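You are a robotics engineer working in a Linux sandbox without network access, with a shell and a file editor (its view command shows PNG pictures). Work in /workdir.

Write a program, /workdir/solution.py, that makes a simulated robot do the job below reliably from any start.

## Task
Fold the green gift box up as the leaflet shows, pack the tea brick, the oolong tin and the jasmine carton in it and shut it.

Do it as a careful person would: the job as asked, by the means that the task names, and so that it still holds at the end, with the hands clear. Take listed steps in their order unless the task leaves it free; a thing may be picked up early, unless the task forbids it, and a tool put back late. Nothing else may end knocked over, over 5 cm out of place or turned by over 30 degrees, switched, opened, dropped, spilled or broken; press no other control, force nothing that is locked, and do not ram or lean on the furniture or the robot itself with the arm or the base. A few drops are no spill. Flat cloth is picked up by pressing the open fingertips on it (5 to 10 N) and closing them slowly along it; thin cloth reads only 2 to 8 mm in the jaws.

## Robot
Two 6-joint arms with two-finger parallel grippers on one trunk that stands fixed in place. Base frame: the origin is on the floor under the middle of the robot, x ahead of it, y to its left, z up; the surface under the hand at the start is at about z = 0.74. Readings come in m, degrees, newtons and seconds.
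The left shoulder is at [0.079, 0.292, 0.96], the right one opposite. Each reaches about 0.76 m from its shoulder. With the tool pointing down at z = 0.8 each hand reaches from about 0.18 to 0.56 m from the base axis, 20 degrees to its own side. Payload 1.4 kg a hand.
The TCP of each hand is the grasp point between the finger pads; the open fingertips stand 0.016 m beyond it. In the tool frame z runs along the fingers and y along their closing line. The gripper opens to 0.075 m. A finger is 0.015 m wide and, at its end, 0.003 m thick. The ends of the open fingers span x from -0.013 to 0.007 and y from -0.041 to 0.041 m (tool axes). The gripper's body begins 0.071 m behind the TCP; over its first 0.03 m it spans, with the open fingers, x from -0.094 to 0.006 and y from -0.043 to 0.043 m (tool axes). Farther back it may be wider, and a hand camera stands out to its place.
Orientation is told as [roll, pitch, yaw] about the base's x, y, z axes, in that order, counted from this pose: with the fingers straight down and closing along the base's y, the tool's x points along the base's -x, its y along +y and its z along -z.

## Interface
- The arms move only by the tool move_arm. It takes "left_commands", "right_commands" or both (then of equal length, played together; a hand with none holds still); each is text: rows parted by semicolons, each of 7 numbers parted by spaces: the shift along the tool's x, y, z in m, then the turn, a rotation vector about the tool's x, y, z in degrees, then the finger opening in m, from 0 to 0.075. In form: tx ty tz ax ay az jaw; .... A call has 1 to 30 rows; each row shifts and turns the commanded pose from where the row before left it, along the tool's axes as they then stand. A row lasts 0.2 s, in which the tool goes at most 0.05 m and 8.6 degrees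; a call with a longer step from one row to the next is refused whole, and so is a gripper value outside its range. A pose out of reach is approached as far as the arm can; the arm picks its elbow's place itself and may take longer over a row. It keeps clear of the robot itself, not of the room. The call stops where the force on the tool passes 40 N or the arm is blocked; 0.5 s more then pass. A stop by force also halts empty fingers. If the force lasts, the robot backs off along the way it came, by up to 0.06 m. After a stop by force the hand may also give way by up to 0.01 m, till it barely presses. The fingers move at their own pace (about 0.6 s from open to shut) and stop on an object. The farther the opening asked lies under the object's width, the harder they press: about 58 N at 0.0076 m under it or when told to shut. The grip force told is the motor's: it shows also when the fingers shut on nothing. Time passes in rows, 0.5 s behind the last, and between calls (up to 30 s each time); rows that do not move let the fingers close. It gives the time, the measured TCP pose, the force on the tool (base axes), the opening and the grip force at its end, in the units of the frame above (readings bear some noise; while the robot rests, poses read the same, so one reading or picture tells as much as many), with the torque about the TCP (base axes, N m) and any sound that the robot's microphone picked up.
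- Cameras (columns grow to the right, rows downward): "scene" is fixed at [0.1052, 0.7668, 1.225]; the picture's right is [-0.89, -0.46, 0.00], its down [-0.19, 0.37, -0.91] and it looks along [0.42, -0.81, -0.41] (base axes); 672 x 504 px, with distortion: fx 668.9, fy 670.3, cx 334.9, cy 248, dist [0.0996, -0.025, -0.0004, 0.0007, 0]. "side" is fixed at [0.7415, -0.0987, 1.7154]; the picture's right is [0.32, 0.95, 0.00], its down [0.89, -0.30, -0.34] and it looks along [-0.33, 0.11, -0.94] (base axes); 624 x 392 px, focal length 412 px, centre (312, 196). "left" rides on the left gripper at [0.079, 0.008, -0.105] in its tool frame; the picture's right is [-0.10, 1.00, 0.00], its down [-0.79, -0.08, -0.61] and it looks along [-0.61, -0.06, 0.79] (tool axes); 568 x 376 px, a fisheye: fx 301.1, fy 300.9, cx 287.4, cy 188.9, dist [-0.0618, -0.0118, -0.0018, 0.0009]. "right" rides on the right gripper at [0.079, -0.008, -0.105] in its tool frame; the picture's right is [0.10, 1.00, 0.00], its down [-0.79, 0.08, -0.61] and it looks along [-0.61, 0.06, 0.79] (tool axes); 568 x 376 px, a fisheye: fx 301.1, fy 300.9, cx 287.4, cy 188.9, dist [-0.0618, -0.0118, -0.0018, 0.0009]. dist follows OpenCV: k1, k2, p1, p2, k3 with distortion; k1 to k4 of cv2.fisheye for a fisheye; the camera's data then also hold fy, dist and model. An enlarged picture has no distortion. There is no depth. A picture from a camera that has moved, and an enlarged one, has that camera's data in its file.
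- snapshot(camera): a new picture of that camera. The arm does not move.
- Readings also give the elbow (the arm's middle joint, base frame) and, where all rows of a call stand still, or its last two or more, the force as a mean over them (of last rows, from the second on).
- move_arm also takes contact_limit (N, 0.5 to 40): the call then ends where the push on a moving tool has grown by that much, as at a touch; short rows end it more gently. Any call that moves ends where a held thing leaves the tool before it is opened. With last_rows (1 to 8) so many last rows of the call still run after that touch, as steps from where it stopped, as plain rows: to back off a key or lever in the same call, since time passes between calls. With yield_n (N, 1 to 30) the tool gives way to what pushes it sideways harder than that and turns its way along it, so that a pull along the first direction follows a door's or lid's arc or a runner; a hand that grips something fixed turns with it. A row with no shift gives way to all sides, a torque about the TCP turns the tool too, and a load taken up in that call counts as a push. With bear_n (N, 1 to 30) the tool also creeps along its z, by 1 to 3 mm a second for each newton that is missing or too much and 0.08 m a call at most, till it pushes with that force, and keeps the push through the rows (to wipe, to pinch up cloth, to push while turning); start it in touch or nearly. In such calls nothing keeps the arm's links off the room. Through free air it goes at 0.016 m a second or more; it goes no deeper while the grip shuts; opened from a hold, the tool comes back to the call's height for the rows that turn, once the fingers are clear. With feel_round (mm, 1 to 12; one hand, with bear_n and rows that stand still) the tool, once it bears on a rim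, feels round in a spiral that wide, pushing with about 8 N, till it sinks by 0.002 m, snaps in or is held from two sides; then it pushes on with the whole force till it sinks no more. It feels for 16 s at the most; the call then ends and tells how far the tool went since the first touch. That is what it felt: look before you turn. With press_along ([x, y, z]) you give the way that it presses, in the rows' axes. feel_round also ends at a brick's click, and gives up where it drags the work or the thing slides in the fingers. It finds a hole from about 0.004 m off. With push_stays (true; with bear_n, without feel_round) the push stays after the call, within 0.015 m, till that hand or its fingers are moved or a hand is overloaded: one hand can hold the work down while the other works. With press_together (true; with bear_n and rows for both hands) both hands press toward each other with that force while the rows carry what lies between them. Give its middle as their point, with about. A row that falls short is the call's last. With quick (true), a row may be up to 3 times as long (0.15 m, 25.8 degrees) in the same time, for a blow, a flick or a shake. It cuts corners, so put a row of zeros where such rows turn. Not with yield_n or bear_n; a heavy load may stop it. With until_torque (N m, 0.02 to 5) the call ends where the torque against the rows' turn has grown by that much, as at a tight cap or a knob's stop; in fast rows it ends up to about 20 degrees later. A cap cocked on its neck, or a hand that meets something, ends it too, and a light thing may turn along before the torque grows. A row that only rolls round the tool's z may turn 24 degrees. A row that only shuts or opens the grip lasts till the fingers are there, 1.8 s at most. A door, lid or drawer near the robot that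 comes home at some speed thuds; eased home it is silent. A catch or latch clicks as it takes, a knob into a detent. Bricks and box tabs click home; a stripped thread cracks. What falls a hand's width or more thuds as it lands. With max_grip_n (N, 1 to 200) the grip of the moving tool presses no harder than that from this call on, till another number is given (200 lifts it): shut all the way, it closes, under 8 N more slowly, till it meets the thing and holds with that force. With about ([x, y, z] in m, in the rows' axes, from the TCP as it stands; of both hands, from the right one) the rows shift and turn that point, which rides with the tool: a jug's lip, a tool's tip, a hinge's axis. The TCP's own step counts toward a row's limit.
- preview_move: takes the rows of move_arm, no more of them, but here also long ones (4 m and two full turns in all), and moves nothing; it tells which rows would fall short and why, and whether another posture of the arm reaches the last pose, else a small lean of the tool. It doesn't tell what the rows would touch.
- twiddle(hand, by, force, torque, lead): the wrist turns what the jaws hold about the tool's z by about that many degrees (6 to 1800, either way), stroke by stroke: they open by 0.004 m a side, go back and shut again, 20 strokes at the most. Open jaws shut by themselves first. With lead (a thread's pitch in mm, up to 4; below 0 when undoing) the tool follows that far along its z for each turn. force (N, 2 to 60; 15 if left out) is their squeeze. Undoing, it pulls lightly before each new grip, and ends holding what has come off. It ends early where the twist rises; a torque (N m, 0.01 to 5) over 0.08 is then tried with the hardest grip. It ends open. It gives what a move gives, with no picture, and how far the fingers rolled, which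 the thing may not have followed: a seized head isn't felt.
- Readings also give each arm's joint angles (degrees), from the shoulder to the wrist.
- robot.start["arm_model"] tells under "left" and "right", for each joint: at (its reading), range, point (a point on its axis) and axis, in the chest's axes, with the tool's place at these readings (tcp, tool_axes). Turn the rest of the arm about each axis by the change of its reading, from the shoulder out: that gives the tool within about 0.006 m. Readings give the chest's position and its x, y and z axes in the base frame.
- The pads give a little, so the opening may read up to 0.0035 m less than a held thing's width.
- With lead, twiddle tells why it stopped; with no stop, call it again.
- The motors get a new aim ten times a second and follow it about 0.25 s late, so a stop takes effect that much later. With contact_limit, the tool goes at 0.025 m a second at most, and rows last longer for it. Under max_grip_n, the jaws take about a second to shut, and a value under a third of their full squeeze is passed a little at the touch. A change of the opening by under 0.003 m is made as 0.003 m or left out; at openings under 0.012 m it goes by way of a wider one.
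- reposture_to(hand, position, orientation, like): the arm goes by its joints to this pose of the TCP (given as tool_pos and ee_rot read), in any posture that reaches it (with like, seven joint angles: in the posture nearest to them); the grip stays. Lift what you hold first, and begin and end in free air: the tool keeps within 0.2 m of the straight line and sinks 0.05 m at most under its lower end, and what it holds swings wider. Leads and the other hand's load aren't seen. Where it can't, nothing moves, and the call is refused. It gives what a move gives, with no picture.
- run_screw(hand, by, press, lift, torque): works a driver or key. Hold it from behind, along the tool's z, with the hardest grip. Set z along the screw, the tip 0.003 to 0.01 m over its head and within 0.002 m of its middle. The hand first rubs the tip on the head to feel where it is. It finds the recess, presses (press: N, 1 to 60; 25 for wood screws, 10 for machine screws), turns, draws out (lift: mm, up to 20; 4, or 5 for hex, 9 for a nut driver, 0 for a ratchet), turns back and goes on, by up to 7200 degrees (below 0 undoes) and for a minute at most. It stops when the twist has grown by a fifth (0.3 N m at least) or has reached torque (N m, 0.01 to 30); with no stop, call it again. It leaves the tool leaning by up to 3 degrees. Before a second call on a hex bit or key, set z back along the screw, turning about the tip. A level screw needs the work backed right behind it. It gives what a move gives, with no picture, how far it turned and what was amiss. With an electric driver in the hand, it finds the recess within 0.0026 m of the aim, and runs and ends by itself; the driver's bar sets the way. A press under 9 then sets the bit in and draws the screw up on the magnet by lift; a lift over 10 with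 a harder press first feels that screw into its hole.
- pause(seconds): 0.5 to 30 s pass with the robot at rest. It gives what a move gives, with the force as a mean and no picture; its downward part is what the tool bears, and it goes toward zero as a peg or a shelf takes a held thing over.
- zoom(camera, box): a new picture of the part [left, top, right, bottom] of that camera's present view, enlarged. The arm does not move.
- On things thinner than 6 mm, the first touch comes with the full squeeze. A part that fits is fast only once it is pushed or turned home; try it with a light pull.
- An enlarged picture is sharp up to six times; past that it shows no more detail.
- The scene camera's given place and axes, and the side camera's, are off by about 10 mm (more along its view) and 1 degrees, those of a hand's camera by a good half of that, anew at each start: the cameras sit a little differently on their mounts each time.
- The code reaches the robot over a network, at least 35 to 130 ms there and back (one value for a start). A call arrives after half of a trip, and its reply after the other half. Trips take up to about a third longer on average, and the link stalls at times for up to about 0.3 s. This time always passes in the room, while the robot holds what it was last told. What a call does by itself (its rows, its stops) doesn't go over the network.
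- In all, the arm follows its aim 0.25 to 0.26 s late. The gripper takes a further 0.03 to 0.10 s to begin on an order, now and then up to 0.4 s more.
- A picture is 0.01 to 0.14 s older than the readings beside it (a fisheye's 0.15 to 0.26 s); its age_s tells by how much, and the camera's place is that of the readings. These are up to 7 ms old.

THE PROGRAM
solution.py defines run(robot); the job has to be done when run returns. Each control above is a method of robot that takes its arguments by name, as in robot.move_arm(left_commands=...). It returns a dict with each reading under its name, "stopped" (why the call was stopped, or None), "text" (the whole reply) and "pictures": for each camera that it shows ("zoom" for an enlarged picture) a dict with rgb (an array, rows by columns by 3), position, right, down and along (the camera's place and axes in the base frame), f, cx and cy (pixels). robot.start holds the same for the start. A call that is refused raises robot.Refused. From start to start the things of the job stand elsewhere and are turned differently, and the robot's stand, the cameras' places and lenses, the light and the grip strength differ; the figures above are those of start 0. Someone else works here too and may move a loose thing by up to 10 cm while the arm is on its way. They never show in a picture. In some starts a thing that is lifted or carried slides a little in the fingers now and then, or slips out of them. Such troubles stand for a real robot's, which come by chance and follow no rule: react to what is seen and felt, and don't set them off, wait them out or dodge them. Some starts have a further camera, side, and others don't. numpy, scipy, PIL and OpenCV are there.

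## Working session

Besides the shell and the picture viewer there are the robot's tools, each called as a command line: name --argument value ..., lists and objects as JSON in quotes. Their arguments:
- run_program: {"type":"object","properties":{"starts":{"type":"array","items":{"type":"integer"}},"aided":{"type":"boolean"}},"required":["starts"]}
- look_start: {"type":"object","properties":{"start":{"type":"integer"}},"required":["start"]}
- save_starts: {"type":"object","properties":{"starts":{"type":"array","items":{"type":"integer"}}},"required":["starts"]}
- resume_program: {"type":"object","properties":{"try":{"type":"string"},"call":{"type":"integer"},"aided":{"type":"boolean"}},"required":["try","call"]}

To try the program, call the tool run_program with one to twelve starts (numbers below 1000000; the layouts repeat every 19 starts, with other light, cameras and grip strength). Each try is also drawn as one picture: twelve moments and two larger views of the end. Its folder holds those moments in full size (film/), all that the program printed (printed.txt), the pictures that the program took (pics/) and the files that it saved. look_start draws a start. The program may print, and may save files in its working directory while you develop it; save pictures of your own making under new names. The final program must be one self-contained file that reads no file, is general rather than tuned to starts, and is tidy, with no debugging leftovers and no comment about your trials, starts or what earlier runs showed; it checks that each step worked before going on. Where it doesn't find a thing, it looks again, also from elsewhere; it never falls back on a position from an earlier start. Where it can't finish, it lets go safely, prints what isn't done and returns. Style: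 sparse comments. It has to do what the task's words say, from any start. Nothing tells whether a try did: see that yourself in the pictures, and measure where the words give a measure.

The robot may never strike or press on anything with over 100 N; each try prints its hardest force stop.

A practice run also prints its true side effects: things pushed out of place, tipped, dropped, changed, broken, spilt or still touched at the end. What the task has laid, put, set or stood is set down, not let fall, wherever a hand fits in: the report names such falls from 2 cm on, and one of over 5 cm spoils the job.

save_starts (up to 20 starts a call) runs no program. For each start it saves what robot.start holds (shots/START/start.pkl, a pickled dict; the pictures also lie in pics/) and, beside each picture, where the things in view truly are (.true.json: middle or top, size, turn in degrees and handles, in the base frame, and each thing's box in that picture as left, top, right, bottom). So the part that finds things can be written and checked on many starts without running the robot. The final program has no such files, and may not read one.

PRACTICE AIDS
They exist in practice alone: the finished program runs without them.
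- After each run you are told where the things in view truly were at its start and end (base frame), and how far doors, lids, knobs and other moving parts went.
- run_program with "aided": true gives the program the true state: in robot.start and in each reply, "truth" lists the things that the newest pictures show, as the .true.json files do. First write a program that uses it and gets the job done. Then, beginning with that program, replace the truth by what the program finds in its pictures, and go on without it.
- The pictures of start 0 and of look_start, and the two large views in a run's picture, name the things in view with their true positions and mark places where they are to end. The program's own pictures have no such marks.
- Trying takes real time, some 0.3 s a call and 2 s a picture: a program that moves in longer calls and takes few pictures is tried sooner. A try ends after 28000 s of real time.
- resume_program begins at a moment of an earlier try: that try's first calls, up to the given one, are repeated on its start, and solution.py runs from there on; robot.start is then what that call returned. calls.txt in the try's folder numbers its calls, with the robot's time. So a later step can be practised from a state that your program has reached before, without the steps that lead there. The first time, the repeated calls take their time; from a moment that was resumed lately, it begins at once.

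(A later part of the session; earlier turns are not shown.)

```bash
cd /workdir/dev; cat s1_math.py s2_box.py s4_rig.py
```

```text
"""Folds the green gift box from its flat blank, packs the three teas and shuts the lid."""
import cv2
import numpy as np
from scipy.optimize import least_squares
from scipy.spatial.transform import Rotation

X, Y, Z = np.eye(3)
LEFT, RIGHT = 'left', 'right'
DOWN = np.diag([-1., 1., -1.])
TABLE = 0.74


class GiveUp(Exception):
    pass


def unit(v):
    v = np.asarray(v, float)
    return v / np.linalg.norm(v, axis=-1, keepdims=True)


def spin(axis, rad):
    k = np.array([[0, -axis[2], axis[1]], [axis[2], 0, -axis[0]], [-axis[1], axis[0], 0]])
    return np.eye(3) + np.sin(rad) * k + (1 - np.cos(rad)) * k @ k


def rot(axis, deg):
    return spin(unit(axis), np.radians(deg))


def rotvec(R):
    return Rotation.from_matrix(R).as_rotvec()


def pose(R=np.eye(3), p=(0, 0, 0)):
    M = np.eye(4)
    M[:3, :3], M[:3, 3] = R, p
    return M


def inv(M):
    return pose(M[:3, :3].T, -M[:3, :3].T @ M[:3, 3])


def twist(v):
    angle = np.linalg.norm(v[3:])
    return pose(spin(v[3:] / angle, angle) if angle > 0 else np.eye(3), v[:3])


def untwist(M):
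    return np.r_[M[:3, 3], rotvec(M[:3, :3])]


def apply(M, p):
    return np.asarray(p, float) @ M[:3, :3].T + M[:3, 3]


def flat_pose(x, y, yaw, z=TABLE):
    return pose(rot(Z, yaw), (x, y, z))


def yaw_of(M):
    return np.degrees(np.arctan2(M[1, 0], M[0, 0]))


def wrap(deg):
    return (deg + 180) % 360 - 180


def attitude(along, stalk):
    """Tool axes with the fingers pointing `along` and the camera stalk toward `stalk`."""
    z = unit(along)
    x = unit(np.asarray(stalk, float) - z * (z @ stalk))
    return np.c_[x, np.cross(z, x), z]


class Chain:
    """Kinematics of one arm, as its joints read."""
    MOVING = [0, 1, 3, 4, 5, 6]

    def __init__(self, model, chest):
        k = self.MOVING
        self.rest = np.radians(np.array(model['at'])[k])
        self.limits = np.radians(np.array(model['range'])[k])
        self.points = np.array(model['point'])[k] + chest
        self.axes = unit(np.array(model['axis'])[k])
        self.tool = pose(Rotation.from_matrix(np.array(model['tool_axes']).T).as_matrix(), model['tcp'] + chest)

    def full(self, q):
        R, p, points, axes = np.eye(3), np.zeros(3), [], []
        for point, axis, angle in zip(self.points, self.axes, q - self.rest):
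            points.append(R @ point + p)
            axes.append(R @ axis)
            turn = spin(axis, angle)
            p, R = p + R @ (point - turn @ point), R @ turn
        M, points, axes = pose(R, p) @ self.tool, np.array(points), np.array(axes)
        return M, np.r_[np.cross(axes, M[:3, 3] - points).T, axes.T], points

    def fk(self, q):
        return self.full(q)[0]

    def ik(self, M, q):
        for _ in range(60):
            F, J, _ = self.full(q)
            err = np.r_[M[:3, 3] - F[:3, 3], 0.2 * rotvec(M[:3, :3] @ F[:3, :3].T)]
            if np.linalg.norm(err) < 1e-5:
                break
            J[3:] *= 0.2
            step = np.linalg.solve(J.T @ J + 1e-5 * np.eye(6), J.T @ err)
            q = np.clip(q + step * min(1, 0.4 / np.abs(step).max()), *self.limits.T)
        return q, np.linalg.norm(err)


class Picture:
    """An image with its lens model and the camera's pose in the base frame."""

    def __init__(self, data):
        self.rgb = data['rgb']
        self.h, self.w = self.rgb.shape[:2]
        axes = np.c_[data['right'], data['down'], data['along']]
        self.pose = pose(Rotation.from_matrix(axes).as_matrix(), data['position'])
        self.f = np.array([data['f'], data.get('fy', data['f'])])
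        self.c = np.array([data['cx'], data['cy']], float)
        self.k = np.array(data.get('dist', [0] * 5), float)
        self.fisheye = data.get('model') == 'fisheye'

    def pixels(self, P):
        k = self.k
        if self.fisheye:
            r = np.hypot(P[..., 0], P[..., 1]) + 1e-12
            t = np.minimum(np.arctan2(r, P[..., 2]), 1.5)
            xy = P[..., :2] * (t * np.polyval([*k[3::-1], 1], t * t) / r)[..., None]
        else:
            xy = P[..., :2] / np.maximum(P[..., 2:], 1e-3)
            x, y = xy[..., 0], xy[..., 1]
            r2 = np.minimum(x * x + y * y, 1.)
            skew = np.stack([2 * k[2] * x * y + k[3] * (r2 + 2 * x * x), k[2] * (r2 + 2 * y * y) + 2 * k[3] * x * y], -1)
            xy = xy * np.polyval([k[4], k[1], k[0], 1], r2)[..., None] + skew
        return xy * self.f + self.c

    def project(self, P, camera=None):
        camera = self.pose if camera is None else camera
        return self.pixels((np.asarray(P, float) - camera[:3, 3]) @ camera[:3, :3])

    def rays(self, uv):
        d = (np.asarray(uv, float) - self.c) / self.f
        if self.fisheye:
            r = np.linalg.norm(d, axis=-1) + 1e-12
            t = r
            for _ in range(12):
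                t = r / np.polyval([*self.k[3::-1], 1], np.minimum(t, 1.4) ** 2)
            return np.concatenate([d * (np.sin(t) / r)[..., None], np.cos(t)[..., None]], -1)
        v = np.concatenate([d, np.ones_like(d[..., :1])], -1)
        for _ in range(6):
            v[..., :2] += d - (self.pixels(v) - self.c) / self.f
        return unit(v)


def sample(image, uv, outside=np.nan):
    uv = np.clip(uv, -1e4, 1e4).astype(np.float32) - 0.5
    return cv2.remap(image, uv[..., 0], uv[..., 1], cv2.INTER_LINEAR, borderValue=(outside,) * 4)


# Box frame: origin on the table under the middle of the base, x to the right, y toward the lid.
HALF = 0.0015


def card_panels():
    """name: (parent, point on the crease, crease axis, outline on the flat blank)."""
    def across_x(half):
        return half + [(-x, y) for x, y in half[::-1]]

    def across_y(half):
        return half + [(x, -y) for x, y in half[::-1]]

    front = [(90, -54), (90, -111.5), (10.7, -111.5), (9.3, -106.2), (5.3, -102.2), (0.1, -100.8)]
    tuck = [(77, 216.2), (77, 247), (75.5, 254.7), (71.1, 261.1), (64.7, 265.5), (57, 267)]
    ear = [(90, 57.3), (135.5, 57.3), (139.2, 61), (139.2, 93.5), (114.2, 107.8), (90, 109.3)]
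    wing = [(82, 113.9), (90.4, 115.3), (97.8, 118.8), (105.5, 124.5), (114, 133.7), (122.2, 144.6),
            (130.3, 158.4), (130.3, 192), (82, 208.5)]
    cut = {'base': (None, (0, 0), X, across_x([(93, -54), (93, 54)])),
           'front': ('base', (0, -54), -X, across_x(front)),
           'back': ('base', (0, 54), X, across_x([(90, 54), (90, 112)])),
           'lid': ('back', (0, 112), X, across_x([(82, 112), (82, 216.2)])),
           'tuck': ('lid', (0, 216.2), X, across_x(tuck))}
    sides = {'front ear': ('front', 90, [(x, -y) for x, y in ear]),
             'back ear': ('back', 90, ear),
             'outer': ('base', 93, across_y([(93, 54), (98, 55), (151.3, 55)])),
             'top': ('outer', 151.3, across_y([(151.3, 51.2), (158, 50.9)])),
             'inner': ('top', 158, across_y([(158, 50.9), (213, 48.2)])),
             'wing': ('lid', 82, wing)}
    for name, (parent, crease, outline) in sides.items():
        for side in (-1, 1):
            cut[name, side] = (parent if parent in cut else (parent, side), (side * crease, 0), -side * Y,
                               [(side * x, y) for x, y in outline])
    panels = {}
    for name, (parent, crease, axis, outline) in cut.items():
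        outline = np.array(outline, np.float32) / 1000
        if cv2.contourArea(outline, True) < 0:
            outline = outline[::-1].copy()
        panels[name] = (parent, np.r_[np.array(crease) / 1000, HALF], axis, outline)
    return panels


PANELS = card_panels()
NAMES = list(PANELS)
SLOTS = [np.array([(84, 16.7), (84, 39.5), (88.7, 39.5), (88.7, 16.7)])[::sx * sy] * (sx, sy) / 1000
         for sx in (1, -1) for sy in (1, -1)]
CENTROID = np.array([0, 0.055, 0])


def panel_frames(angles):
    """For each panel, what takes its points from the flat blank to the box frame."""
    frames = {'base': np.eye(4)}
    for name, (parent, crease, axis, _) in PANELS.items():
        if parent:
            R = rot(axis, angles.get(name, 0.))
            frames[name] = frames[parent] @ pose(R, crease - R @ crease)
    return frames


def edge_samples(step=0.003):
    """Points along all outlines: their panel, the panel across the edge (-1 if cut), place, direction."""
    rows = []
    for i, name in enumerate(NAMES):
        for loop in [PANELS[name][3]] + (SLOTS if name == 'base' else []):
            for a, b in zip(loop, np.roll(loop, -1, 0)):
                count, d = int(round(np.linalg.norm(b - a) / step)), unit(b - a)
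                for p in a + np.outer(np.arange(count) + 0.5, b - a) / max(count, 1):
                    beyond = float(p[0] + d[1] * 5e-4), float(p[1] - d[0] * 5e-4)
                    across = [j for j, other in enumerate(NAMES)
                              if j != i and cv2.pointPolygonTest(PANELS[other][3], beyond, False) > 0]
                    rows.append((i, (across + [-1])[0], *p, HALF, *d, 0))
    rows = np.array(rows)
    return rows[:, 0].astype(int), rows[:, 1].astype(int), rows[:, 2:5], rows[:, 5:8]


EDGE_PANEL, EDGE_ACROSS, EDGE_POINT, EDGE_DIR = edge_samples()


class Crease:
    """A crease in the base frame. Angles count from the unfolded panel, x along the crease."""

    def __init__(self, box, name, angles):
        parent, point, axis, _ = PANELS[name]
        frame = box @ panel_frames(angles)[parent]
        self.origin, self.up = apply(frame, point), frame[:3, 2]
        axis = frame[:3, :3] @ axis
        self.out, self.ahead = np.cross(self.up, axis), axis * np.sign(axis @ (1, 0, 1))

    def ray(self, angle):
        return np.cos(np.radians(angle)) * self.out + np.sin(np.radians(angle)) * self.up

    def point(self, angle, radius, x=0., outside=0.):
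        return self.origin + radius * self.ray(angle) - outside * self.ray(angle + 90) + x * self.ahead

    def angle(self, p):
        return (np.degrees(np.arctan2((p - self.origin) @ self.up, (p - self.origin) @ self.out)) + 90) % 360 - 90

    def astride(self, angle, pitch=0.):
        """Tool axes with a finger on either face of the panel, the wrist drawn toward the robot by pitch."""
        return attitude(self.ahead * np.tan(np.radians(pitch)) - self.ray(angle), -self.ahead)


STIFFNESS = np.array([80., 80., 80., 10., 10., 10.])
TIP = np.array([0, 0, 0.016])
OPEN = 0.075


class Way:
    """A waypoint: the tool's point `at` is at p with the attitude R and pushes with `force`."""

    def __init__(self, R, p, force=(0, 0, 0), jaw=None, at=TIP):
        self.at, self.force, self.jaw = np.asarray(at, float), np.asarray(force, float), jaw
        self.pose = pose(R, p - R @ self.at)


class Arm:
    def __init__(self, name, start):
        self.name, self.side = name, 1 if name == LEFT else -1
        self.chain = Chain(start['arm_model'][name], np.array(start['chest position']))
        self.offset, self.mount = np.zeros(6), np.zeros(6)
        self.read(start)
        self.goal, self.target, self.jaw = self.q, self.q, self.width

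    def read(self, reply):
        get = lambda key: np.array(reply[f'{self.name}_{key}'])
        R = Rotation.from_euler('xyz', get('ee_rot'), degrees=True).as_matrix() @ DOWN
        self.q = self.chain.ik(pose(R, get('tool_pos')), np.radians(get('joint angles')[Chain.MOVING]))[0]
        self.width = float(get('grip_width'))

    @property
    def pose(self):
        return self.chain.fk(self.q + self.offset)

    def place(self, at=TIP):
        return apply(self.pose, at)

    def solve(self, M, seed=None):
        """Joint readings for the true tool pose M, or None if it is out of reach."""
        q, miss = self.chain.ik(M, (self.target if seed is None else seed) + self.offset)
        return q - self.offset if miss < 1e-3 else None

    def lead(self, q, force, at):
        """How far the soft joints must be told beyond q to push with this force."""
        M, J, _ = self.chain.full(q)
        return J.T @ np.r_[force, np.cross(M[:3, :3] @ at, force)] / STIFFNESS

    def push(self, at=TIP):
        """The force with which the point `at` pushes, from how far the joints trail their command."""
        M, J, _ = self.chain.full(self.q)
        J = J[:3] + np.cross(J[3:].T, M[:3, :3] @ at).T
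        weight = 1 / np.array([.5, .5, .5, .08, .08, .08])
        return np.linalg.lstsq(J.T * weight[:, None], STIFFNESS * (self.goal - self.q) * weight, rcond=None)[0]


class Rig:
    """Moves both soft arms by their joints."""

    def __init__(self, robot):
        self.robot = robot
        self.arms = {name: Arm(name, robot.start) for name in (LEFT, RIGHT)}
        self.heard = ''

    def call(self, control, **args):
        reply = getattr(self.robot, control)(**args)
        if 'left_tool_pos' in reply:
            for arm in self.arms.values():
                arm.read(reply)
        self.heard += reply['text']
        return reply

    def go(self, ways, **options):
        """ways: for each hand a Way or a list of them; the lists are played side by side."""
        paths = {}
        for hand, way in ways.items():
            arm, paths[hand] = self.arms[hand], []
            q, jaw = arm.target, arm.jaw
            for w in way if isinstance(way, list) else [way]:
                q, jaw = arm.solve(w.pose, q), jaw if w.jaw is None else w.jaw
                if q is None:
                    raise GiveUp(f'the {hand} hand cannot reach a pose that it needs')
                paths[hand].append((q + arm.lead(q, w.force, w.at), jaw))
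            arm.target = q
        return self.play(paths, **options)

    def play(self, paths, step=0.03, turn=7., hold=0, **options):
        """Plays lists of (joints, jaw); tells whether the arms were told all of it."""
        rows = {hand: [(self.arms[hand].goal, self.arms[hand].jaw)] for hand in paths}
        for i in range(max(map(len, paths.values()))):
            ends, count = {hand: path[min(i, len(path) - 1)] for hand, path in paths.items()}, 1
            for hand, (q, _) in ends.items():
                along = [self.arms[hand].chain.fk(x) for x in np.linspace(rows[hand][-1][0], q, 7)]
                for a, b in zip(along, along[1:]):
                    d = untwist(inv(a) @ b) * 6
                    count = max(count, np.linalg.norm(d[:3]) / step, np.degrees(np.linalg.norm(d[3:])) / turn)
            for hand, (q, jaw) in ends.items():
                rows[hand] += [(x, jaw) for x in np.linspace(rows[hand][-1][0], q, int(np.ceil(count)) + 1)[1:]]
        for hand in rows:
            rows[hand] += rows[hand][-1:] * hold
        for first in range(0, len(rows[hand]) - 1, 30):
            texts = {}
            for hand in rows:
                arm, part = self.arms[hand], rows[hand][first:first + 31]
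                poses = [arm.chain.fk(q) for q, _ in part]
                steps = [untwist(inv(a) @ b) for a, b in zip(poses, poses[1:])]
                texts[hand + '_commands'] = ';'.join(' '.join(f'{v:.6f}' for v in (*d[:3], *np.degrees(d[3:]), jaw))
                                                     for d, (_, jaw) in zip(steps, part[1:]))
                arm.goal, arm.jaw = part[-1]
            reply = self.call('move_arm', **texts, **options)
            short = [hand for hand in rows if reply['stopped'] or f'{hand} hand out of reach' in reply['text']]
            for hand in short:
                self.arms[hand].goal = self.arms[hand].target = self.arms[hand].q
            if short:
                return False
        return True

    def jaws(self, hand, opening, **options):
        return self.play({hand: [(self.arms[hand].goal, opening)]}, **options)

    def settle(self, *hands):
        """Takes up what friction has left between free hands and their targets."""
        arms = [self.arms[hand] for hand in hands]
        return self.play({a.name: [(a.goal + np.clip(a.target - a.q, -0.015, 0.015), a.jaw)] for a in arms})
```

```bash
cd /workdir/dev; cat s6_job.py s7_fold.py x8.py dbg.py mk.sh dry.py
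```

```text
class Job(Rig):
    def __init__(self, robot):
        super().__init__(robot)
        self.box, self.angles = np.eye(4), dict.fromkeys(NAMES, 0.)
        self.calibration = Calibration(self)

    def shoot(self, camera):
        """A picture and the camera's best known pose in the base frame."""
        picture = Picture(self.call('snapshot', camera=camera)['pictures'][camera])
        if camera not in self.arms:
            return picture, picture.pose
        arm = self.arms[camera]
        return picture, arm.pose @ inv(arm.chain.fk(arm.q)) @ picture.pose @ twist(arm.mount)

    def park(self, *hands):
        return self.go({h: Way(DOWN, (0.27, 0.40 * self.arms[h].side, 0.98), jaw=OPEN) for h in hands})

    def view_flat(self, hand):
        picture, camera = self.shoot(hand)
        camera = inv(self.box) @ camera
        best = (None, None, 0)
        for nudge in ((0, 0), (.08, 0), (-.08, 0), (0, .08), (0, -.08)):
            fit = fit_flat(picture, fit_flat(picture, camera @ twist(np.r_[0, 0, 0, nudge, 0]))[0], (8, 5, 3, 3))
            best = max(best, fit, key=lambda f: f[2])
            if best[2] > 350:
                break
        if best[2] > 200:
            self.calibration.add(hand, picture, *best[:2])
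        return best[2]

    def viewpoint(self, hand, target, yaw, lean, pitch, distance):
        """The tool pose from which the hand's camera looks at the target."""
        side = self.arms[hand].side
        R = rot(X, -lean * side) @ rot(Y, pitch) @ rot(Z, -yaw * side) @ DOWN
        return Way(R, target - R @ (-0.61, 0, 0.79) * distance, at=(0.079, 0, -0.105))

    def calibrate(self, count):
        for hand, arm in self.arms.items():
            done = 0
            for view in VIEWPOINTS:
                for pull in (0, 0.06, 0.12):
                    way = self.viewpoint(hand, apply(self.box, CENTROID) + pull * arm.side * Y, *view)
                    if arm.solve(way.pose) is not None and way.pose[0, 3] > 0.2:
                        done += self.go({hand: way}, step=0.04, turn=8, hold=1) and self.view_flat(hand) > 200
                        break
                if done == count:
                    break
            self.park(hand)

    def finger(self, hand, p, force=(0, 0, 0), lean=25):
        """Shut fingers that point down at p (base frame), leaning to their own side."""
        return Way(attitude((0.15, -self.arms[hand].side * np.tan(np.radians(lean)), -1), -X), p, force, jaw=0)

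    def slide_blank(self, goal):
        """One stroke of two fingertips that takes the flat blank toward the goal."""
        start, turn = self.box, wrap(yaw_of(goal) - yaw_of(self.box))
        share = 1 / np.ceil(abs(turn) / 46 + 1e-6)
        first, last = apply(start, CENTROID), apply(goal, CENTROID)
        track = [pose(rot(Z, yaw_of(start) + turn * u), first + (last - first) * u) @ pose(p=-CENTROID)
                 for u in np.linspace(0, share, 6)]
        spots = np.array([apply(M, SPOTS) for M in track])
        off = np.abs(spots[..., 0] - 0.39).max(0)
        apart = (spots[:, :, None, 1] - spots[:, None, :, 1]).min(0)
        pair = np.unravel_index(np.argmax(np.minimum(apart, 0.24) - 0.2 * apart - 1.2 * np.maximum(off[:, None], off)), apart.shape)
        down, drag = {}, {}
        for hand, k in zip((LEFT, RIGHT), pair):
            line = spots[:, k]
            down[hand] = [self.finger(hand, line[0] + 0.06 * Z), self.finger(hand, line[0] + 0.012 * Z)]
            drag[hand] = [self.finger(hand, line[0], -5 * Z)]
            drag[hand] += [self.finger(hand, b, unit(b - a) * 2.5 - 5 * Z) for a, b in zip(line, line[1:])]
        self.go(down)
        self.go({hand: ways[0] for hand, ways in drag.items()}, step=0.01)
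        before = np.array([arm.place() for arm in self.arms.values()])
        self.go(drag, step=0.012)
        after = np.array([arm.place() for arm in self.arms.values()])
        self.go({hand: [self.finger(hand, p + 0.002 * Z), self.finger(hand, p + 0.06 * Z)]
                 for hand, p in zip(self.arms, after)}, step=0.015)
        a, b = before[1] - before[0], after[1] - after[0]
        R = rot(Z, np.degrees(np.arctan2(b[1], b[0]) - np.arctan2(a[1], a[0])))
        self.calibration.moved(pose(R, (after.mean(0) - R @ before.mean(0)) * (1, 1, 0)) @ start)


SPOTS = np.array([(x, y, 0.003) for x, y in [(0, -.08), (0, 0), (0, .08), (0, .16), (0, .2), (0, .24)]]
                 + [(s * x, y, 0.003) for s in (-1, 1) for x, y in
                    [(.06, -.08), (.06, 0), (.06, .08), (.06, .14), (.06, .19), (.05, .24), (.12, -.025), (.12, .025), (.18, -.02), (.18, .02)]])
VIEWPOINTS = [(20, 35, -5, .27), (60, 15, 0, .24), (125, 0, -15, .27), (80, -15, 0, .25), (40, -10, 20, .26),
              (-25, 0, 15, .28), (0, 10, 15, .24), (110, 15, -30, .33), (60, 30, -20, .3), (45, 25, -20, .35)]
class Folder(Job):
    def crease(self, name):
        return Crease(self.box, name, self.angles)

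    def pinch(self, hand, name, length, tilt, pitch=0, x=0.):
        """Takes a lying panel between its crease and its edge and tips the hand to raise it."""
        crease, arm = self.crease(name), self.arms[hand]
        inside = min((OPEN - length) * 0.6, 0.013)

        def way(tip, width, inside, press=0., lift=0., jaw=None, share=0.):
            R = crease.astride(90 + tip, pitch)
            inner = finger(R, -crease.out, width)
            way = Way(R, crease.point(180, inside, x) + (HALF + lift) * Z, -press * Z, jaw, inner)
            way.at = inner + (TIP - inner) * share
            return way

        self.go({hand: [way(-3, OPEN, inside, lift=0.065, jaw=OPEN), way(-3, OPEN, inside, lift=0.004)]})
        self.settle(hand)
        self.go({hand: way(-3, OPEN, inside, 22, share=0.2)}, step=0.01)
        self.go({hand: way(-3, length + inside - 0.002, inside - 0.002, 22, jaw=0.03, share=0.2)}, hold=5, max_grip_n=16)
        held = arm.width > length * np.cos(np.radians(self.angles[name])) - 0.008
        for tip, grip in ((10, 16), (tilt, 22)):
            held = held and self.go({hand: way(tip, arm.width, 0.003, 21)}, step=0.005, turn=3, max_grip_n=grip)
        if held:
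            self.call('pause', seconds=4)
        else:
            tilt = 0
        self.go({hand: way(tilt, OPEN, 0.006, 2, jaw=OPEN)}, hold=2)
        self.go({hand: [way(0, OPEN, inside, lift=0.01), way(0, OPEN, inside, lift=0.08)]})
        return held

    def sweep(self, hand, crease, start, end, way, stride=12):
        """Pushes a panel round, each step with the force that the last one took; way(angle, force)."""
        arm, angle, force = self.arms[hand], start, 0.
        for _ in range(int((end - start) / stride) + 8):
            aim = way(min(angle + stride, end), force + 0.8)
            if not self.go({hand: aim}, step=0.012):
                return None
            asked = min(angle + stride, end)
            angle = asked + crease.angle(arm.place(aim.at)) - crease.angle(apply(aim.pose, aim.at))
            force = np.clip(arm.push(aim.at) @ crease.ray(angle + 90), 0, 21)
            if angle > end - 1.5:
                break
        return angle

    def fold_back_wall(self, end):
        """The left hand holds the base while the right one gets under the lid and lays the back wall over."""
        crease, rest = self.crease('back'), self.angles['back']

        def holder(lift, press=0.):
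            return Way(crease.astride(138, 10), crease.point(180, 0.075, 0.02) + (HALF + lift) * Z, -press * Z, 0)

        def under(radius, angle, tool, force=0., gap=0.):
            inward = np.interp(angle, (95, 120), (0.15, 0.5))
            push = force * (crease.ray(angle + 90) - inward * crease.ray(angle))
            return Way(crease.astride(tool, 10), crease.point(angle, radius, 0.02, 0.004 + gap), push, 0)

        def pusher(angle, force=0., gap=0.):
            return under(0.042, angle, np.interp(angle, (65, 90, 120, 155), (25, 35, 55, 75)), force, gap)

        self.go({LEFT: [holder(0.08), holder(0.01)]})
        self.go({LEFT: holder(0, 20)}, step=0.01)
        if rest < 60:
            self.go({RIGHT: [under(0.25, 18, 40), under(0.235, 2.2, 40)]})
            self.settle(RIGHT)
            self.go({RIGHT: [under(0.2, 2.2, 40), under(0.185, 15, 33, 2), under(0.15, 35, 28, 2),
                             under(0.1, 52, 25, 3), pusher(62, 4)]}, step=0.015)
        else:
            self.go({RIGHT: [under(0.2, 35, 30), pusher(rest - 25), pusher(rest, gap=0.005)]})
        reached = self.sweep(RIGHT, crease, max(rest, 62), 130, pusher)
        self.go({LEFT: [holder(0.004), Way(crease.astride(138, 10), crease.point(168, 0.27, 0.02))]})
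        reached = reached and self.sweep(RIGHT, crease, reached, end, pusher, 8)
        self.call('pause', seconds=8)
        self.go({RIGHT: [pusher(angle) for angle in np.linspace(reached or 120, 65, 6)] + [under(0.2, 35, 30)]}, step=0.015)

    def fold_front_wall(self, end):
        """The left hand takes the front wall by its faces and lays it over."""
        crease, rest = self.crease('front'), self.angles['front']

        def way(angle, down=0., jaw=0., radius=0.041, force=0.):
            R = crease.astride(np.interp(angle, (38, 122, 155), (38, 122, 108)), 15)
            push = force * (crease.ray(angle + 90) - 0.6 * crease.ray(angle)) - down * Z
            return Way(R, crease.point(angle, radius, 0.02, HALF + jaw / 2 * (angle < 122)), push, jaw, finger(R, crease.out, jaw))

        self.go({LEFT: [way(max(rest, 50), jaw=0.026, radius=0.12), way(rest, jaw=0.026, radius=0.075), way(rest, jaw=0.026)]})
        self.settle(LEFT)
        self.go({LEFT: way(max(rest, 38), 4)}, hold=4, max_grip_n=200)
        self.go({LEFT: [way(a, np.interp(a, (40, 90, 122), (5, 8, 14))) for a in np.linspace(max(rest, 38), 122, 7)]}, step=0.008, turn=5)
        reached = self.sweep(LEFT, crease, 122, end, lambda a, f: way(a, 0, 0.022, force=max(f, 7)), 8)
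        self.call('pause', seconds=8)
        self.go({LEFT: [way(a, jaw=0.03) for a in np.linspace(reached or 122, 88, 6)] + [way(88, jaw=0.03, radius=0.1)]}, step=0.012)


def finger(R, toward, width):
    """The inside of that fingertip which lies on the side `toward`, in tool axes."""
    return TIP + Y * np.sign(R[:, 1] @ toward) * width / 2


def main(b):
    b.cheat();print(b.pinch(RIGHT,'tuck',.0508,40,x=.0));b.cheat('tuck')
    b.fold_back_wall(160);b.cheat('back');b.peek('scene');b.park(RIGHT)
    for i in range(3):
        print(b.pinch(LEFT,'front',.0575,30,15*(i>0),.02));b.cheat('front')
        if b.angles['front']>24: break
    b.fold_front_wall(160);b.park(LEFT);b.cheat('front');b.peek('scene')
import pickle, time
np.set_printoptions(suppress=True, precision=4, linewidth=200)
CEN={'back wall':(0,.083),'front wall':(0,-.083),'left outer wall':(-.1225,0),'right outer wall':(.1225,0),'left wall top':(-.1548,0),'right wall top':(.1548,0),'left inner wall':(-.1866,0),'right inner wall':(.1866,0),'lid':(0,.1645),'left front ear':(-.1137,-.0817),'right front ear':(.1137,-.0817),'left back ear':(-.1137,.0817),'right back ear':(.1137,.0817)}
TN={'front wall':'front','back wall':'back','lid':'lid','tuck flap':'tuck'}
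for w,s in (('left',-1),('right',1)):
    for a,b in (('front ear','front ear'),('back ear','back ear'),('outer wall','outer'),('wall top','top'),('inner wall','inner'),('lid wing','wing')): TN[w+' '+a]=(b,s)
def short(n): return n if isinstance(n,str) else 'LR'[n[1]>0]+{'front ear':'fe','back ear':'be'}.get(n[0],n[0][:3])
def fm(v,k='%.1f'): return ' '.join(k%x for x in np.ravel(v))
TOP=[c for c in (globals().get(n) for n in ('Job','Folder','Packer','Task')) if c][-1]
KEEP=['fix','angles','fixed','home','items','reach']
class Dbg(TOP):
    def __init__(s,robot):
        s.n=0;s.trace=[];s.log=[];s.tr={};s.live={};super().__init__(robot);s.take(robot.start)
    def take(s,r):
        if r.get('truth'):
            s.live={t['name'].replace('green gift box ',''):t for t in r['truth']};s.tr.update(s.live)
    def call(s,control,**a):
        r=super().call(control,**a);s.n+=1;s.take(r)
        s.log.append(dict(n=s.n,control=control,args=a,reply={k:v for k,v in r.items() if k!='pictures'},box=s.box.copy(),extra={k:__import__('copy').deepcopy(getattr(s,k)) for k in KEEP if hasattr(s,k)},arms={h:dict(q=x.q,goal=x.goal,target=x.target,offset=x.offset,mount=x.mount,jaw=x.jaw,width=x.width) for h,x in s.arms.items()}))
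        x=[l for l in r['text'].split('\n') if l.strip() and not l.startswith(('left_','right_','chest','clock')) and 'joints allow' not in l and 'stops so far' not in l]
        if x and control=='move_arm': print('TEXT #%d'%s.n,[l[:230] for l in x])
        return r
    def play(s,paths,**k):
        ok=super().play(paths,**k);f=__import__('sys')._getframe(1)
        while f.f_code.co_name in ('go','jaws','settle','<lambda>','sweep'): f=f.f_back
        s.trace.append('#%d %s:%d '%(s.n,f.f_code.co_name,f.f_lineno)+' '.join('%s %s f %s g%.0f'%(h[0],fm(1e3*apply(inv(s.box),s.arms[h].place()),'%.0f'),fm(s.arms[h].push()@s.box[:3,:3],'%.0f'),1e3*s.arms[h].width) for h in paths)+('' if ok else ' STOP')+' | '+s.state())
        return ok
    def cheat(s,tag=''):
        s.call('snapshot',camera='scene');T=s.true_box()
        if not hasattr(s,'fix'): s.fix=s.box[:3,3]-T[:3,3]
        s.box=pose(p=s.fix)@T;s.angles.update(s.true_angles());print(tag,'#%d'%s.n,fm(T[:2,3]*1e3,'%.0f'),'%.0f'%yaw_of(T),s.state())
    def true_box(s):
        b=s.tr['green gift box'];return flat_pose(*b['centre'][:2],b['yaw'])
    def true_angles(s): return {TN[n]:t['now'] for n,t in s.tr.items() if n in TN}
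    def state(s):
        o='';b=s.live.get('green gift box')
        if b:
            d=apply(inv(s.box),b['centre']+getattr(s,'fix',np.zeros(3)))-[0,0,HALF];y=wrap(b['yaw']-yaw_of(s.box))
            if np.abs(d).max()>0.0015 or abs(y)>1 or b['tilt']>0: o='BOX %s y%.0f t%.0f '%(fm(d*1e3,'%.0f'),y,b['tilt'])
        return o+' '.join('%s=%.0f'%(short(TN[n]),t['now']) for n,t in sorted(s.live.items()) if n in TN and abs(t['now'])>1.5)
    def show(s,h,tag='',at=TIP):
        print(tag,'#%d'%s.n,h[0],fm(1e3*apply(inv(s.box),s.arms[h].place(at)),'%.0f'),'| f',fm(s.arms[h].push(at)@s.box[:3,:3],'%.0f'),'g%.0f'%(1e3*s.arms[h].width),s.state())
    def peek(s,c,p=(0,0,0.03),w=0.35):
        if not hasattr(s,'cams'): s.cams={}
        cam=s.cams.get(c) or s.call('snapshot',camera=c)['pictures'][c];s.cams[c]=cam
        d=apply(s.box,p)-cam['position'];u=cam['cx']+cam['f']*(d@cam['right'])/(d@cam['along']);v=cam['cy']+cam['f']*(d@cam['down'])/(d@cam['along'])
        H,W=cam['rgb'].shape[:2];w=w*cam['f']/(d@cam['along']);h=w*H/W
        u=np.clip(u,w/2,W-w/2);v=np.clip(v,h/2,H-h/2)
        return s.call('zoom',camera=c,box=[float(x) for x in (u-w/2,v-h/2,u+w/2,v+h/2)])
    def save(s): open('trace.txt','w').write('\n'.join(s.trace)+'\n');pickle.dump(dict(log=s.log,model=s.robot.start.get('arm_model')),open('log.pkl','wb'))
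RESUME=None
class Proxy:
    def __init__(s,r,start): s._r=r;s.start=start
    def __getattr__(s,k): return getattr(s._r,k)
def run(robot):
    if RESUME: robot=Proxy(robot,{**RESUME['reply'],**robot.start,'arm_model':RESUME['model'],'chest position':[0,0,0.96]})
    b=Dbg(robot)
    if RESUME:
        e=RESUME['e'];b.n=e['n'];b.box=e['box'];b.__dict__.update(e.get('extra',{}))
        for h,a in b.arms.items(): a.__dict__.update({k:v for k,v in e['arms'][h].items() if k not in ('q','width')})
    try: main(b)
    except GiveUp as e: print('GIVEUP',e,[(f.name,f.lineno) for f in __import__('traceback').extract_tb(e.__traceback__)][1:])
    finally: b.save()
#!/bin/bash
# mk.sh FILE [RUN CALL]
cd /workdir/dev; cat s[0-9]*_*.py dbg.py xlib.py $1 > ../solution.py
if [ -n "$2" ]; then python3 - $2 $3 >> ../solution.py <<'P'
import sys,glob,pickle,base64,zlib
L=pickle.load(open(glob.glob('/workdir/runs/%03d_*'%int(sys.argv[1]))[0]+'/log.pkl','rb'));n=int(sys.argv[2])
e=[x for x in L['log'] if x['n']==n][0];r={}
for x in L['log']:
    if x['n']<=n: r.update(x['reply'])
r.pop('truth',None)
print('RESUME=pickle.loads(__import__("zlib").decompress(__import__("base64").b64decode(%r)))'%base64.b64encode(zlib.compress(pickle.dumps(dict(e=e,reply=r,model=L['model'])))).decode())
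P
fi
python3 -c "import ast;ast.parse(open('../solution.py').read())"
# dry run of solution.py on a kinematic stand-in: finds python errors and unreachable poses
import sys,pickle,numpy as np,io,contextlib,os
os.chdir('/tmp');G={};exec(open('/workdir/solution.py').read(),G);globals().update({k:v for k,v in G.items() if not k.startswith('__')})
S=pickle.load(open('/workdir/shots/1/start.pkl','rb'))
class Fake:
    class Refused(Exception): pass
    def __init__(s):
        s.start=dict(S);R=G['RESUME']
        if R: s.start.update(R['reply']);s.start['arm_model']=R['model']
        s.a={h:Arm(h,s.start) for h in (LEFT,RIGHT)}
        if R:
            for h in s.a: s.a[h].q=R['e']['arms'][h]['goal']
        s.M={h:a.chain.fk(a.q) for h,a in s.a.items()}
    def reply(s,text=''):
        r=dict(text=text,stopped=None,pictures={})
        for h,a in s.a.items():
            M=a.chain.fk(a.q);r[h+'_tool_pos']=M[:3,3];r[h+'_ee_rot']=Rotation.from_matrix(M[:3,:3]@DOWN).as_euler('xyz',degrees=True)
            r[h+'_joint angles']=np.insert(np.degrees(a.q),2,0);r[h+'_grip_width']=a.width;r[h+'_finger_force']=10;r[h+'_contact_force']=[0,0,0]
        return r
    def move_arm(s,left_commands=None,right_commands=None,**k):
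        t=''
        for h,c in ((LEFT,left_commands),(RIGHT,right_commands)):
            for row in (c or '').split(';') if c else []:
                v=np.array(row.split(),float);assert 0<=v[6]<=.075 and np.linalg.norm(v[:3])<=.05 and np.linalg.norm(v[3:6])<=8.6,v
                s.M[h]=s.M[h]@twist(np.r_[v[:3],np.radians(v[3:6])]);a=s.a[h];a.q,m=a.chain.ik(s.M[h],a.q);a.width=max(v[6],.003)
                if m>1e-3: t=h+' hand out of reach';s.M[h]=a.chain.fk(a.q)
        return s.reply(t)
    def snapshot(s,camera): return {**s.reply(),'pictures':{camera:S['pictures'][camera]}}
    def zoom(s,camera,box): return {**s.reply(),'pictures':{'zoom':S['pictures']['scene']}}
    def pause(s,seconds): return s.reply()
class A(dict):
    def __missing__(s,k): return float(sys.argv[1]) if len(sys.argv)>1 else 40.
G['Dbg'].true_angles=lambda s:A();G['Dbg'].true_box=lambda s:s.box
buf=io.StringIO()
try:
    with contextlib.redirect_stdout(buf): G['run'](Fake())
finally:
    L=buf.getvalue().split('\n');bad=[i for i,l in enumerate(L) if 'GIVEUP' in l or 'TEXT' in l]
    print('dry: %d lines'%len(L),[L[max(i-1,0)][:60]+' >> '+L[i][:150] for i in bad[:4]])
```

```bash
cd /workdir/dev; cat s3_flat.py s5_cal.py off.py v.py x2.py; ls ../view ../runs
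```

```text
def greenness(rgb):
    a = rgb.astype(np.float32)
    return (a[..., 1] - a[..., 0]) / (a[..., 1] + a[..., 0] + 12)


def find_blank(views):
    """Rough pose of the flat blank from (picture, camera pose) pairs, and how well it matches."""
    cell = 0.005
    xs, ys = np.arange(-0.1, 0.95, cell), np.arange(-0.65, 0.65, cell)
    grid = np.stack([*np.meshgrid(xs, ys, indexing='ij'), np.full((len(xs), len(ys)), TABLE)], -1)
    vote = np.zeros(grid.shape[:2], np.float32)
    for picture, camera in views:
        seen = np.nan_to_num(sample(greenness(picture.rgb), picture.project(grid, camera)))
        vote += np.clip(seen / 0.1, -1, 1)
    vote, best = np.clip(vote, -1, 1), (-1, None)
    for yaw in range(0, 360, 3):
        shape = np.zeros((117, 117), np.uint8)
        for *_, outline in PANELS.values():
            corners = outline @ rot(Z, yaw)[:2, :2].T / cell + 58
            cv2.fillPoly(shape, [np.round(corners[:, ::-1]).astype(np.int32)], 1)
        rim = cv2.dilate(shape, np.ones((11, 11), np.uint8)) - shape
        template = (shape / shape.sum() - rim / rim.sum()).astype(np.float32) / 2
        _, score, _, (j, i) = cv2.minMaxLoc(cv2.matchTemplate(vote, template, cv2.TM_CCORR))
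        if score > best[0]:
            best = score, flat_pose(xs[i + 58], ys[j + 58], yaw)
    return best[::-1]


def fit_flat(picture, camera, widths=(25, 16, 10, 6, 4, 3, 3)):
    """Refines the camera's pose in the box frame on the flat blank's outline: pose, information, inliers."""
    cut = EDGE_ACROSS < 0
    P, D = EDGE_POINT[cut] + HALF * Z, EDGE_DIR[cut]
    smooth = cv2.GaussianBlur(picture.rgb.astype(np.float32), (0, 0), 0.6)
    contrast, green, rows = smooth[..., 1] - smooth[..., 0], greenness(smooth), np.arange(len(P))
    for width in widths:
        uv = picture.project(P, camera)
        normal = unit(picture.project(P + D * 1e-3, camera) - uv + 1e-9) @ [[0, 1], [-1, 0]]
        normal *= np.sign(((picture.project(P + np.cross(D, Z) * 1e-3, camera) - uv) * normal).sum(1))[:, None]
        steps = np.arange(-width - 2, width + 2.1, 0.5)
        line = uv[:, None] + normal[:, None] * steps[:, None]
        profile, hue, steps = np.nan_to_num(sample(contrast, line)), sample(green, line), steps[4:-4]
        drop = profile[:, 3:-5] - profile[:, 5:-3]
        score = np.where((hue[:, :-8] > 0.10) & (hue[:, 8:] < 0.06), drop, 0) * np.exp(-0.5 * (steps / width) ** 2)
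        j = np.clip(score.argmax(1), 1, len(steps) - 2)
        a, b, c = drop[rows, j - 1], drop[rows, j], drop[rows, j + 1]
        found = score[rows, j] > 2
        if found.sum() < 20:
            return camera, None, 0
        err = (steps[j] + 0.5 * np.clip(0.5 * (a - c) / np.minimum(a - 2 * b + c, -1e-6), -1, 1))[found]
        J = np.array([((picture.project(P, camera @ twist(v)) - uv) * normal).sum(1) for v in np.eye(6) * 1e-5])
        J, x = J.T[found] / 1e-5, np.zeros(6)
        for _ in range(6):
            weight = 1 / (1 + ((err - J @ x) / (width / 5)) ** 2) ** 2
            info = J.T @ (J * weight[:, None])
            x = np.linalg.solve(info + np.diag([1e4] * 3 + [4e2] * 3) * width, J.T @ (weight * err))
        camera = camera @ twist(x)
    return camera, info, int((np.abs(err - J @ x) < 1.2).sum())


class Calibration:
    """Joint offsets, camera mounts and the blank's poses, from the hand cameras' views of the flat blank."""
    SPREAD = np.r_[[0.05] * 6, 0.004, 0.004, 0.012, [0.008] * 3]

    def __init__(self, rig):
        self.rig, self.views, self.places, self.guesses = rig, [], [], []

    def moved(self, guess):
        self.places.append(np.r_[guess[:2, 3], np.radians(yaw_of(guess))])
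        self.guesses.append(self.places[-1])
        self.rig.box = guess

    def add(self, hand, picture, camera, info):
        arm = self.rig.arms[hand]
        spread = np.linalg.inv(info + np.eye(6)) * 4 + np.diag([0.0006] * 3 + [0.002] * 3) ** 2
        whiten = np.linalg.cholesky(np.linalg.inv(spread)).T
        self.views.append((arm, arm.q, inv(arm.chain.fk(arm.q)) @ picture.pose, camera, whiten, len(self.places) - 1))
        self.solve()

    def solve(self):
        left, right = self.rig.arms[LEFT], self.rig.arms[RIGHT]

        def residuals(x):
            out = []
            for arm, q, mount, camera, whiten, place in self.views:
                own, (bx, by, yaw) = x[:12] if arm is left else x[12:24], x[25 + 3 * place:28 + 3 * place]
                seen = flat_pose(bx, by, np.degrees(yaw), x[24]) @ camera
                out.append(whiten @ untwist(inv(seen) @ arm.chain.fk(q + own[:6]) @ mount @ twist(own[6:])))
            return np.concatenate(out)

        x = np.r_[left.offset, left.mount, right.offset, right.mount, self.rig.box[2, 3], np.ravel(self.places)]
        prior = np.r_[np.zeros(24), TABLE, np.ravel(self.guesses)]
        firm = np.r_[self.SPREAD, self.SPREAD, 0.0005, [0.05, 0.05, 0.1] * len(self.places)] ** -2
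        for _ in range(2):
            r = residuals(x)
            J = np.array([residuals(x + d) - r for d in np.eye(len(x)) * 1e-6]).T / 1e-6
            weight = np.ones(len(r))
            for _ in range(8):
                step = -np.linalg.solve(J.T @ (J * weight[:, None]) + np.diag(firm), J.T @ (weight * r) + firm * (x - prior))
                self.misfit = ((r + J @ step).reshape(-1, 6) ** 2).mean(1)
                weight = np.repeat(1 / (1 + self.misfit / 4), 6)
            x = x + step
        left.offset, left.mount, right.offset, right.mount = x[:24].reshape(4, 6)
        self.places = list(x[25:].reshape(-1, 3))
        bx, by, yaw = self.places[-1]
        self.rig.box = flat_pose(bx, by, np.degrees(yaw), x[24])


# offline: solution parts + collision model
import glob,pickle,json,os,sys
for f in sorted(glob.glob('/workdir/dev/s[0-9]*_*.py')): exec(open(f).read())
exec(open('/workdir/dev/dbg.py').read());exec(open('/workdir/dev/xlib.py').read())
from scipy.spatial import cKDTree,ConvexHull
from mont import mont
def load(f):
    p=json.load(open(f[:-4]+'.json'));p['rgb']=cv2.imread(f)[...,::-1].copy();return p
def rundir(n=None):
    return sorted(glob.glob('/workdir/runs/*'),key=lambda s:int(os.path.basename(s).split('_')[0]))[-1] if n is None else glob.glob(f'/workdir/runs/{n:03d}_*')[0]
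def pics(n,kind=''): return sorted(glob.glob(rundir(n)+f'/pics/*{kind}.png'),key=lambda s:int(os.path.basename(s).split('_')[0]))
def getlog(n=None): return pickle.load(open(rundir(n)+'/log.pkl','rb'))
def start(i): return pickle.load(open(f'/workdir/shots/{i}/start.pkl','rb'))
def hullpts(V,d=0.005):
    V=np.array(V,float);H=ConvexHull(V);out=[]
    for s in H.simplices:
        a,b,c=V[s];n=int(max(np.linalg.norm(b-a),np.linalg.norm(c-a),np.linalg.norm(c-b))/d)+1
        out+=[a+(b-a)*i/n+(c-a)*j/n for i in range(n+1) for j in range(n+1-i)]
    out=np.array(out);_,k=np.unique(np.round(out/(d*0.5)).astype(int),axis=0,return_index=True)
    return np.r_[out[k],V]
def cyl(a,b,r,d=0.008):
    a,b=np.array(a,float),np.array(b,float);z=unit(b-a);x=unit(np.cross(z,[.3,.5,.8]));y=np.cross(z,x);t=np.arange(0,6.283,d/r)
    ring=np.outer(np.cos(t),x)+np.outer(np.sin(t),y)
    return np.concatenate([p+ring*r for p in np.linspace(a,b,int(np.linalg.norm(b-a)/d)+2)]+[p+ring[::2]*r*k for p in (a,b) for k in (.3,.65)])
def box3(x,y,z): return [(a,b,c) for a in x for b in y for c in z]
TH=lambda z:np.interp(16-z,[0,26,60,71],[2.4,6.5,21,22])
def fing(poly): return hullpts([(x/1e3,y/1e3,z/1e3) for x,z in poly for y in (0,TH(z))],0.003)
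FING=np.r_[fing([(5.5,16),(-6,16),(-38,-10),(6,-10)]),fing([(6,-10),(-38,-10),(-60,-27),(-60,-55),(7,-55)]),fing([(-60,-27),(-94,-39),(-94,-55),(-60,-55)])]
BODY=np.r_[hullpts(box3((-.094,.006),(-.043,.043),(-.055,-.082)),.007),cyl((-.044,0,-.082),(-.044,0,-.195),.029),cyl((-.02,0,-.118),(.08,0,-.118),.005,.005),
   hullpts(np.array(box3((-.012,.012),(-.012,.012),(-.012,.012)))@rot(Y,38).T+(.087,0,-.116),.006)]
def handpts(M,jaw): return apply(M,np.r_[FING+(0,jaw/2,0),FING*(1,-1,1)-(0,jaw/2,0),BODY])
def armpts(ch,q,jaw):
    M,J,P=ch.full(q);A=J[3:].T;c=apply(M,(-.044,0,-.165));up=unit(P[3]-c);f=unit(P[3]-P[2]);n=np.cross(f,A[3]);
    return np.r_[handpts(M,jaw),cyl(c+A[4]*np.sign(A[4]@(P[4]-c))*0.028,c+A[4]*np.sign(A[4]@(P[4]-c))*0.068,.031),cyl(c+unit(P[4]-c)*.045,P[3]+unit(P[4]-c)*.02,.025),
        cyl(P[3]-A[3]*.036,P[3]+A[3]*.036,.032),cyl(P[2]+n*.045,P[3],.033,.012),cyl(P[1],P[2],.04,.015)]
def paneldist(P,ang):
    "P in box frame -> {panel: signed distance}"
    F=panel_frames(ang);out={}
    for n,(_,_,_,poly) in PANELS.items():
        Q=apply(inv(F[n]),P);dz=np.abs(Q[:,2]-HALF)-HALF;k=dz<0.03
        if not k.any(): continue
        Q=Q[k,:2];a=poly.astype(float);e=np.roll(a,-1,0)-a;t=np.clip(((Q[:,None]-a)*e).sum(2)/(e*e).sum(1),0,1)
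        d=np.linalg.norm(Q[:,None]-a-t[...,None]*e,axis=2).min(1)
        y0,y1=a[:,1],(a+e)[:,1];cr=((y0>Q[:,1:])!=(y1>Q[:,1:]))&(Q[:,:1]<a[:,0]+e[:,0]*(Q[:,1:]-y0)/np.where(e[:,1]==0,1,e[:,1]))
        d=np.where(cr.sum(1)%2==1,-d,d);z=dz[k]
        out[n]=np.where((d<0)&(z<0),np.maximum(d,z),np.hypot(np.maximum(d,0),np.maximum(z,0))).min()
    return out
def trunkdist(P):
    d=np.maximum(np.abs(P-(0.06,0,0.875))-(0.09,0.37,0.025),0);return np.linalg.norm(d,axis=1).min()
S8=start(8);ARMS={h:Arm(h,S8) for h in (LEFT,RIGHT)}
def check(B,ways,ang={},tag='',near=0.006,quiet=False):
    pts={};o=[];res={}
    for h,w in ways.items():
        a=ARMS[h];q,miss=a.chain.ik(w.pose,a.target)
        if miss>1e-3: q,miss=a.chain.ik(w.pose,a.chain.rest)
        if miss>1e-3: o.append(f'{h[0]} UNREACH {miss*1e3:.0f} q {fm(np.degrees(q),"%.0f")}');res[h]=None;continue
        a.target=q;P=armpts(a.chain,q,w.jaw or 0);qc=q+a.lead(q,w.force,w.at);pts[h]=np.r_[P,armpts(a.chain,qc,w.jaw or 0)] if w.force.any() else P;mar=np.degrees(np.minimum(qc-a.chain.limits[:,0],a.chain.limits[:,1]-qc))
        nb=len(FING)*2;D=paneldist(apply(inv(B),P[:nb+len(BODY)]),ang);tr=trunkdist(pts[h][np.linalg.norm(pts[h][:,:2]-(.07,.3*a.side),axis=1)>.11]);zb=P[nb:,2].min()-TABLE
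        res[h]=dict(q=q,mar=mar,D=D,trunk=tr,zb=zb,zf=P[:nb,2].min()-TABLE)
        o.append(f'{h[0]} q {fm(np.degrees(q),"%.0f")} mar {mar.min():.0f} trunk {tr*1e3:.0f} z {res[h]["zf"]*1e3:.0f}/{zb*1e3:.0f} xmax {P[:,0].max():.2f} '+' '.join(f'{short(n)}:{d*1e3:.0f}' for n,d in D.items() if d<near))
    if len(pts)==2: res['gap']=cKDTree(pts[LEFT]).query(pts[RIGHT][::3])[0].min();o.append('gap %.0f'%(1e3*res['gap']))
    if not quiet: print(tag,' | '.join(o))
    return res
def draw(B,ways,ang,eye=(-.3,-.35,.3),size=420):
    e=np.array(eye);z=unit(np.array([0,0.02,.05])-e);x=unit(np.cross(z,Z));C=pose(np.c_[x,np.cross(z,x),z],e);im=np.full((size,size,3),235,np.uint8);items=[]
    pr=lambda P:(lambda Q:(Q[:,:2]/Q[:,2:]*size*1.3+size/2,Q[:,2]))(apply(inv(C),P));F=panel_frames(ang)
    for n,(_,_,_,poly) in PANELS.items():
        g=np.stack(np.meshgrid(np.arange(poly[:,0].min(),poly[:,0].max(),.0012),np.arange(poly[:,1].min(),poly[:,1].max(),.0012)),-1).reshape(-1,2)
        d=np.array([cv2.pointPolygonTest(poly,(float(a),float(b)),True) for a,b in g]);g=g[d>=0];d=d[d>=0]
        uv,dep=pr(apply(F[n],np.c_[g,np.full(len(g),HALF)]));sh=90+110*abs(F[n][:3,2]@unit([.3,-.5,.8]))
        items+=[(b,tuple(a.astype(int)),(60,sh,60) if dd>.0012 else (0,40,0)) for a,b,dd in zip(uv,dep,d)]
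    for h,w in ways.items():
        a=ARMS[h];q,_=a.chain.ik(w.pose,a.target);uv,dep=pr(apply(inv(B),armpts(a.chain,q,w.jaw or 0)))
        items+=[(b,tuple(a.astype(int)),(200,60,60) if h==LEFT else (60,60,200)) for a,b in zip(uv,dep) if b>0.05]
    for _,p,c in sorted(items,key=lambda t:-t[0]): cv2.circle(im,p,1,c,-1)
    return im
import sys,glob,os
from mont import *
a=sys.argv[1:]
d=sorted(glob.glob('/workdir/runs/*'),key=lambda s:int(os.path.basename(s).split('_')[0]))[-1] if not a or a[0]=='.' else glob.glob(f'/workdir/runs/{int(a[0]):03d}_*')[0]
f=sorted(glob.glob(d+'/pics/*.png'),key=lambda s:int(os.path.basename(s).split('_')[0]))
f=[x for x in f if not os.path.basename(x).startswith('000')]
if len(a)>1: f=eval('f['+a[1]+']') if ':' in a[1] else [x for x in f if int(os.path.basename(x).split('_')[0]) in eval('['+a[1]+']')]
cols=int(a[2]) if len(a)>2 else 3;sc=float(a[3]) if len(a)>3 else 0.7
ims=[(255*(cv2.imread(x)/255.)**0.7).astype(np.uint8) for x in f]
mont(ims,cols,sc,'/workdir/view/a.png',[os.path.basename(x)[:-4] for x in f]);print(d,len(f))
def rep(b,t):
    T_=b.true_box();print(t,'#%d'%b.n,'est',fm(b.box[:3,3]*1e3),'%.1f'%yaw_of(b.box),'true',fm(T_[:2,3]*1e3),'%.0f'%yaw_of(T_),'misfit',fm(b.calibration.misfit))
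def main(b):
    b.park(LEFT,RIGHT)
    B,score=find_blank([b.shoot('scene')])
    b.calibration.moved(B);b.calibrate(3);rep(b,'first')
    goal=flat_pose(0.38,0.0,180)
    for i in range(4):
        if np.linalg.norm((b.box-goal)[:2,3])<0.012 and abs(wrap(yaw_of(b.box)-180))<4: break
        b.slide_blank(goal);rep(b,'slid')
        b.park(LEFT,RIGHT);b.calibrate(1);rep(b,'seen')
    b.calibrate(7);rep(b,'cal')
    print('STATE',dict(box=b.box.round(5).tolist(),**{h:np.r_[a.offset,a.mount].round(5).tolist() for h,a in b.arms.items()}))
../runs:
002_start0
003_start0
004_start8
005_start8
006_start9
007_start8
008_start8
009_start8
010_start8
011_start8
012_start8
013_start8
014_start8
015_start8
016_start8
017_start1
018_start1
019_start1
020_start1
021_start1
022_start1
023_start1
024_start1
025_start1
026_start1
027_start1
028_start1
029_start1

../view:
a.png
leaf.png
maps.png
rect.png
scenes.png
sides.png
```

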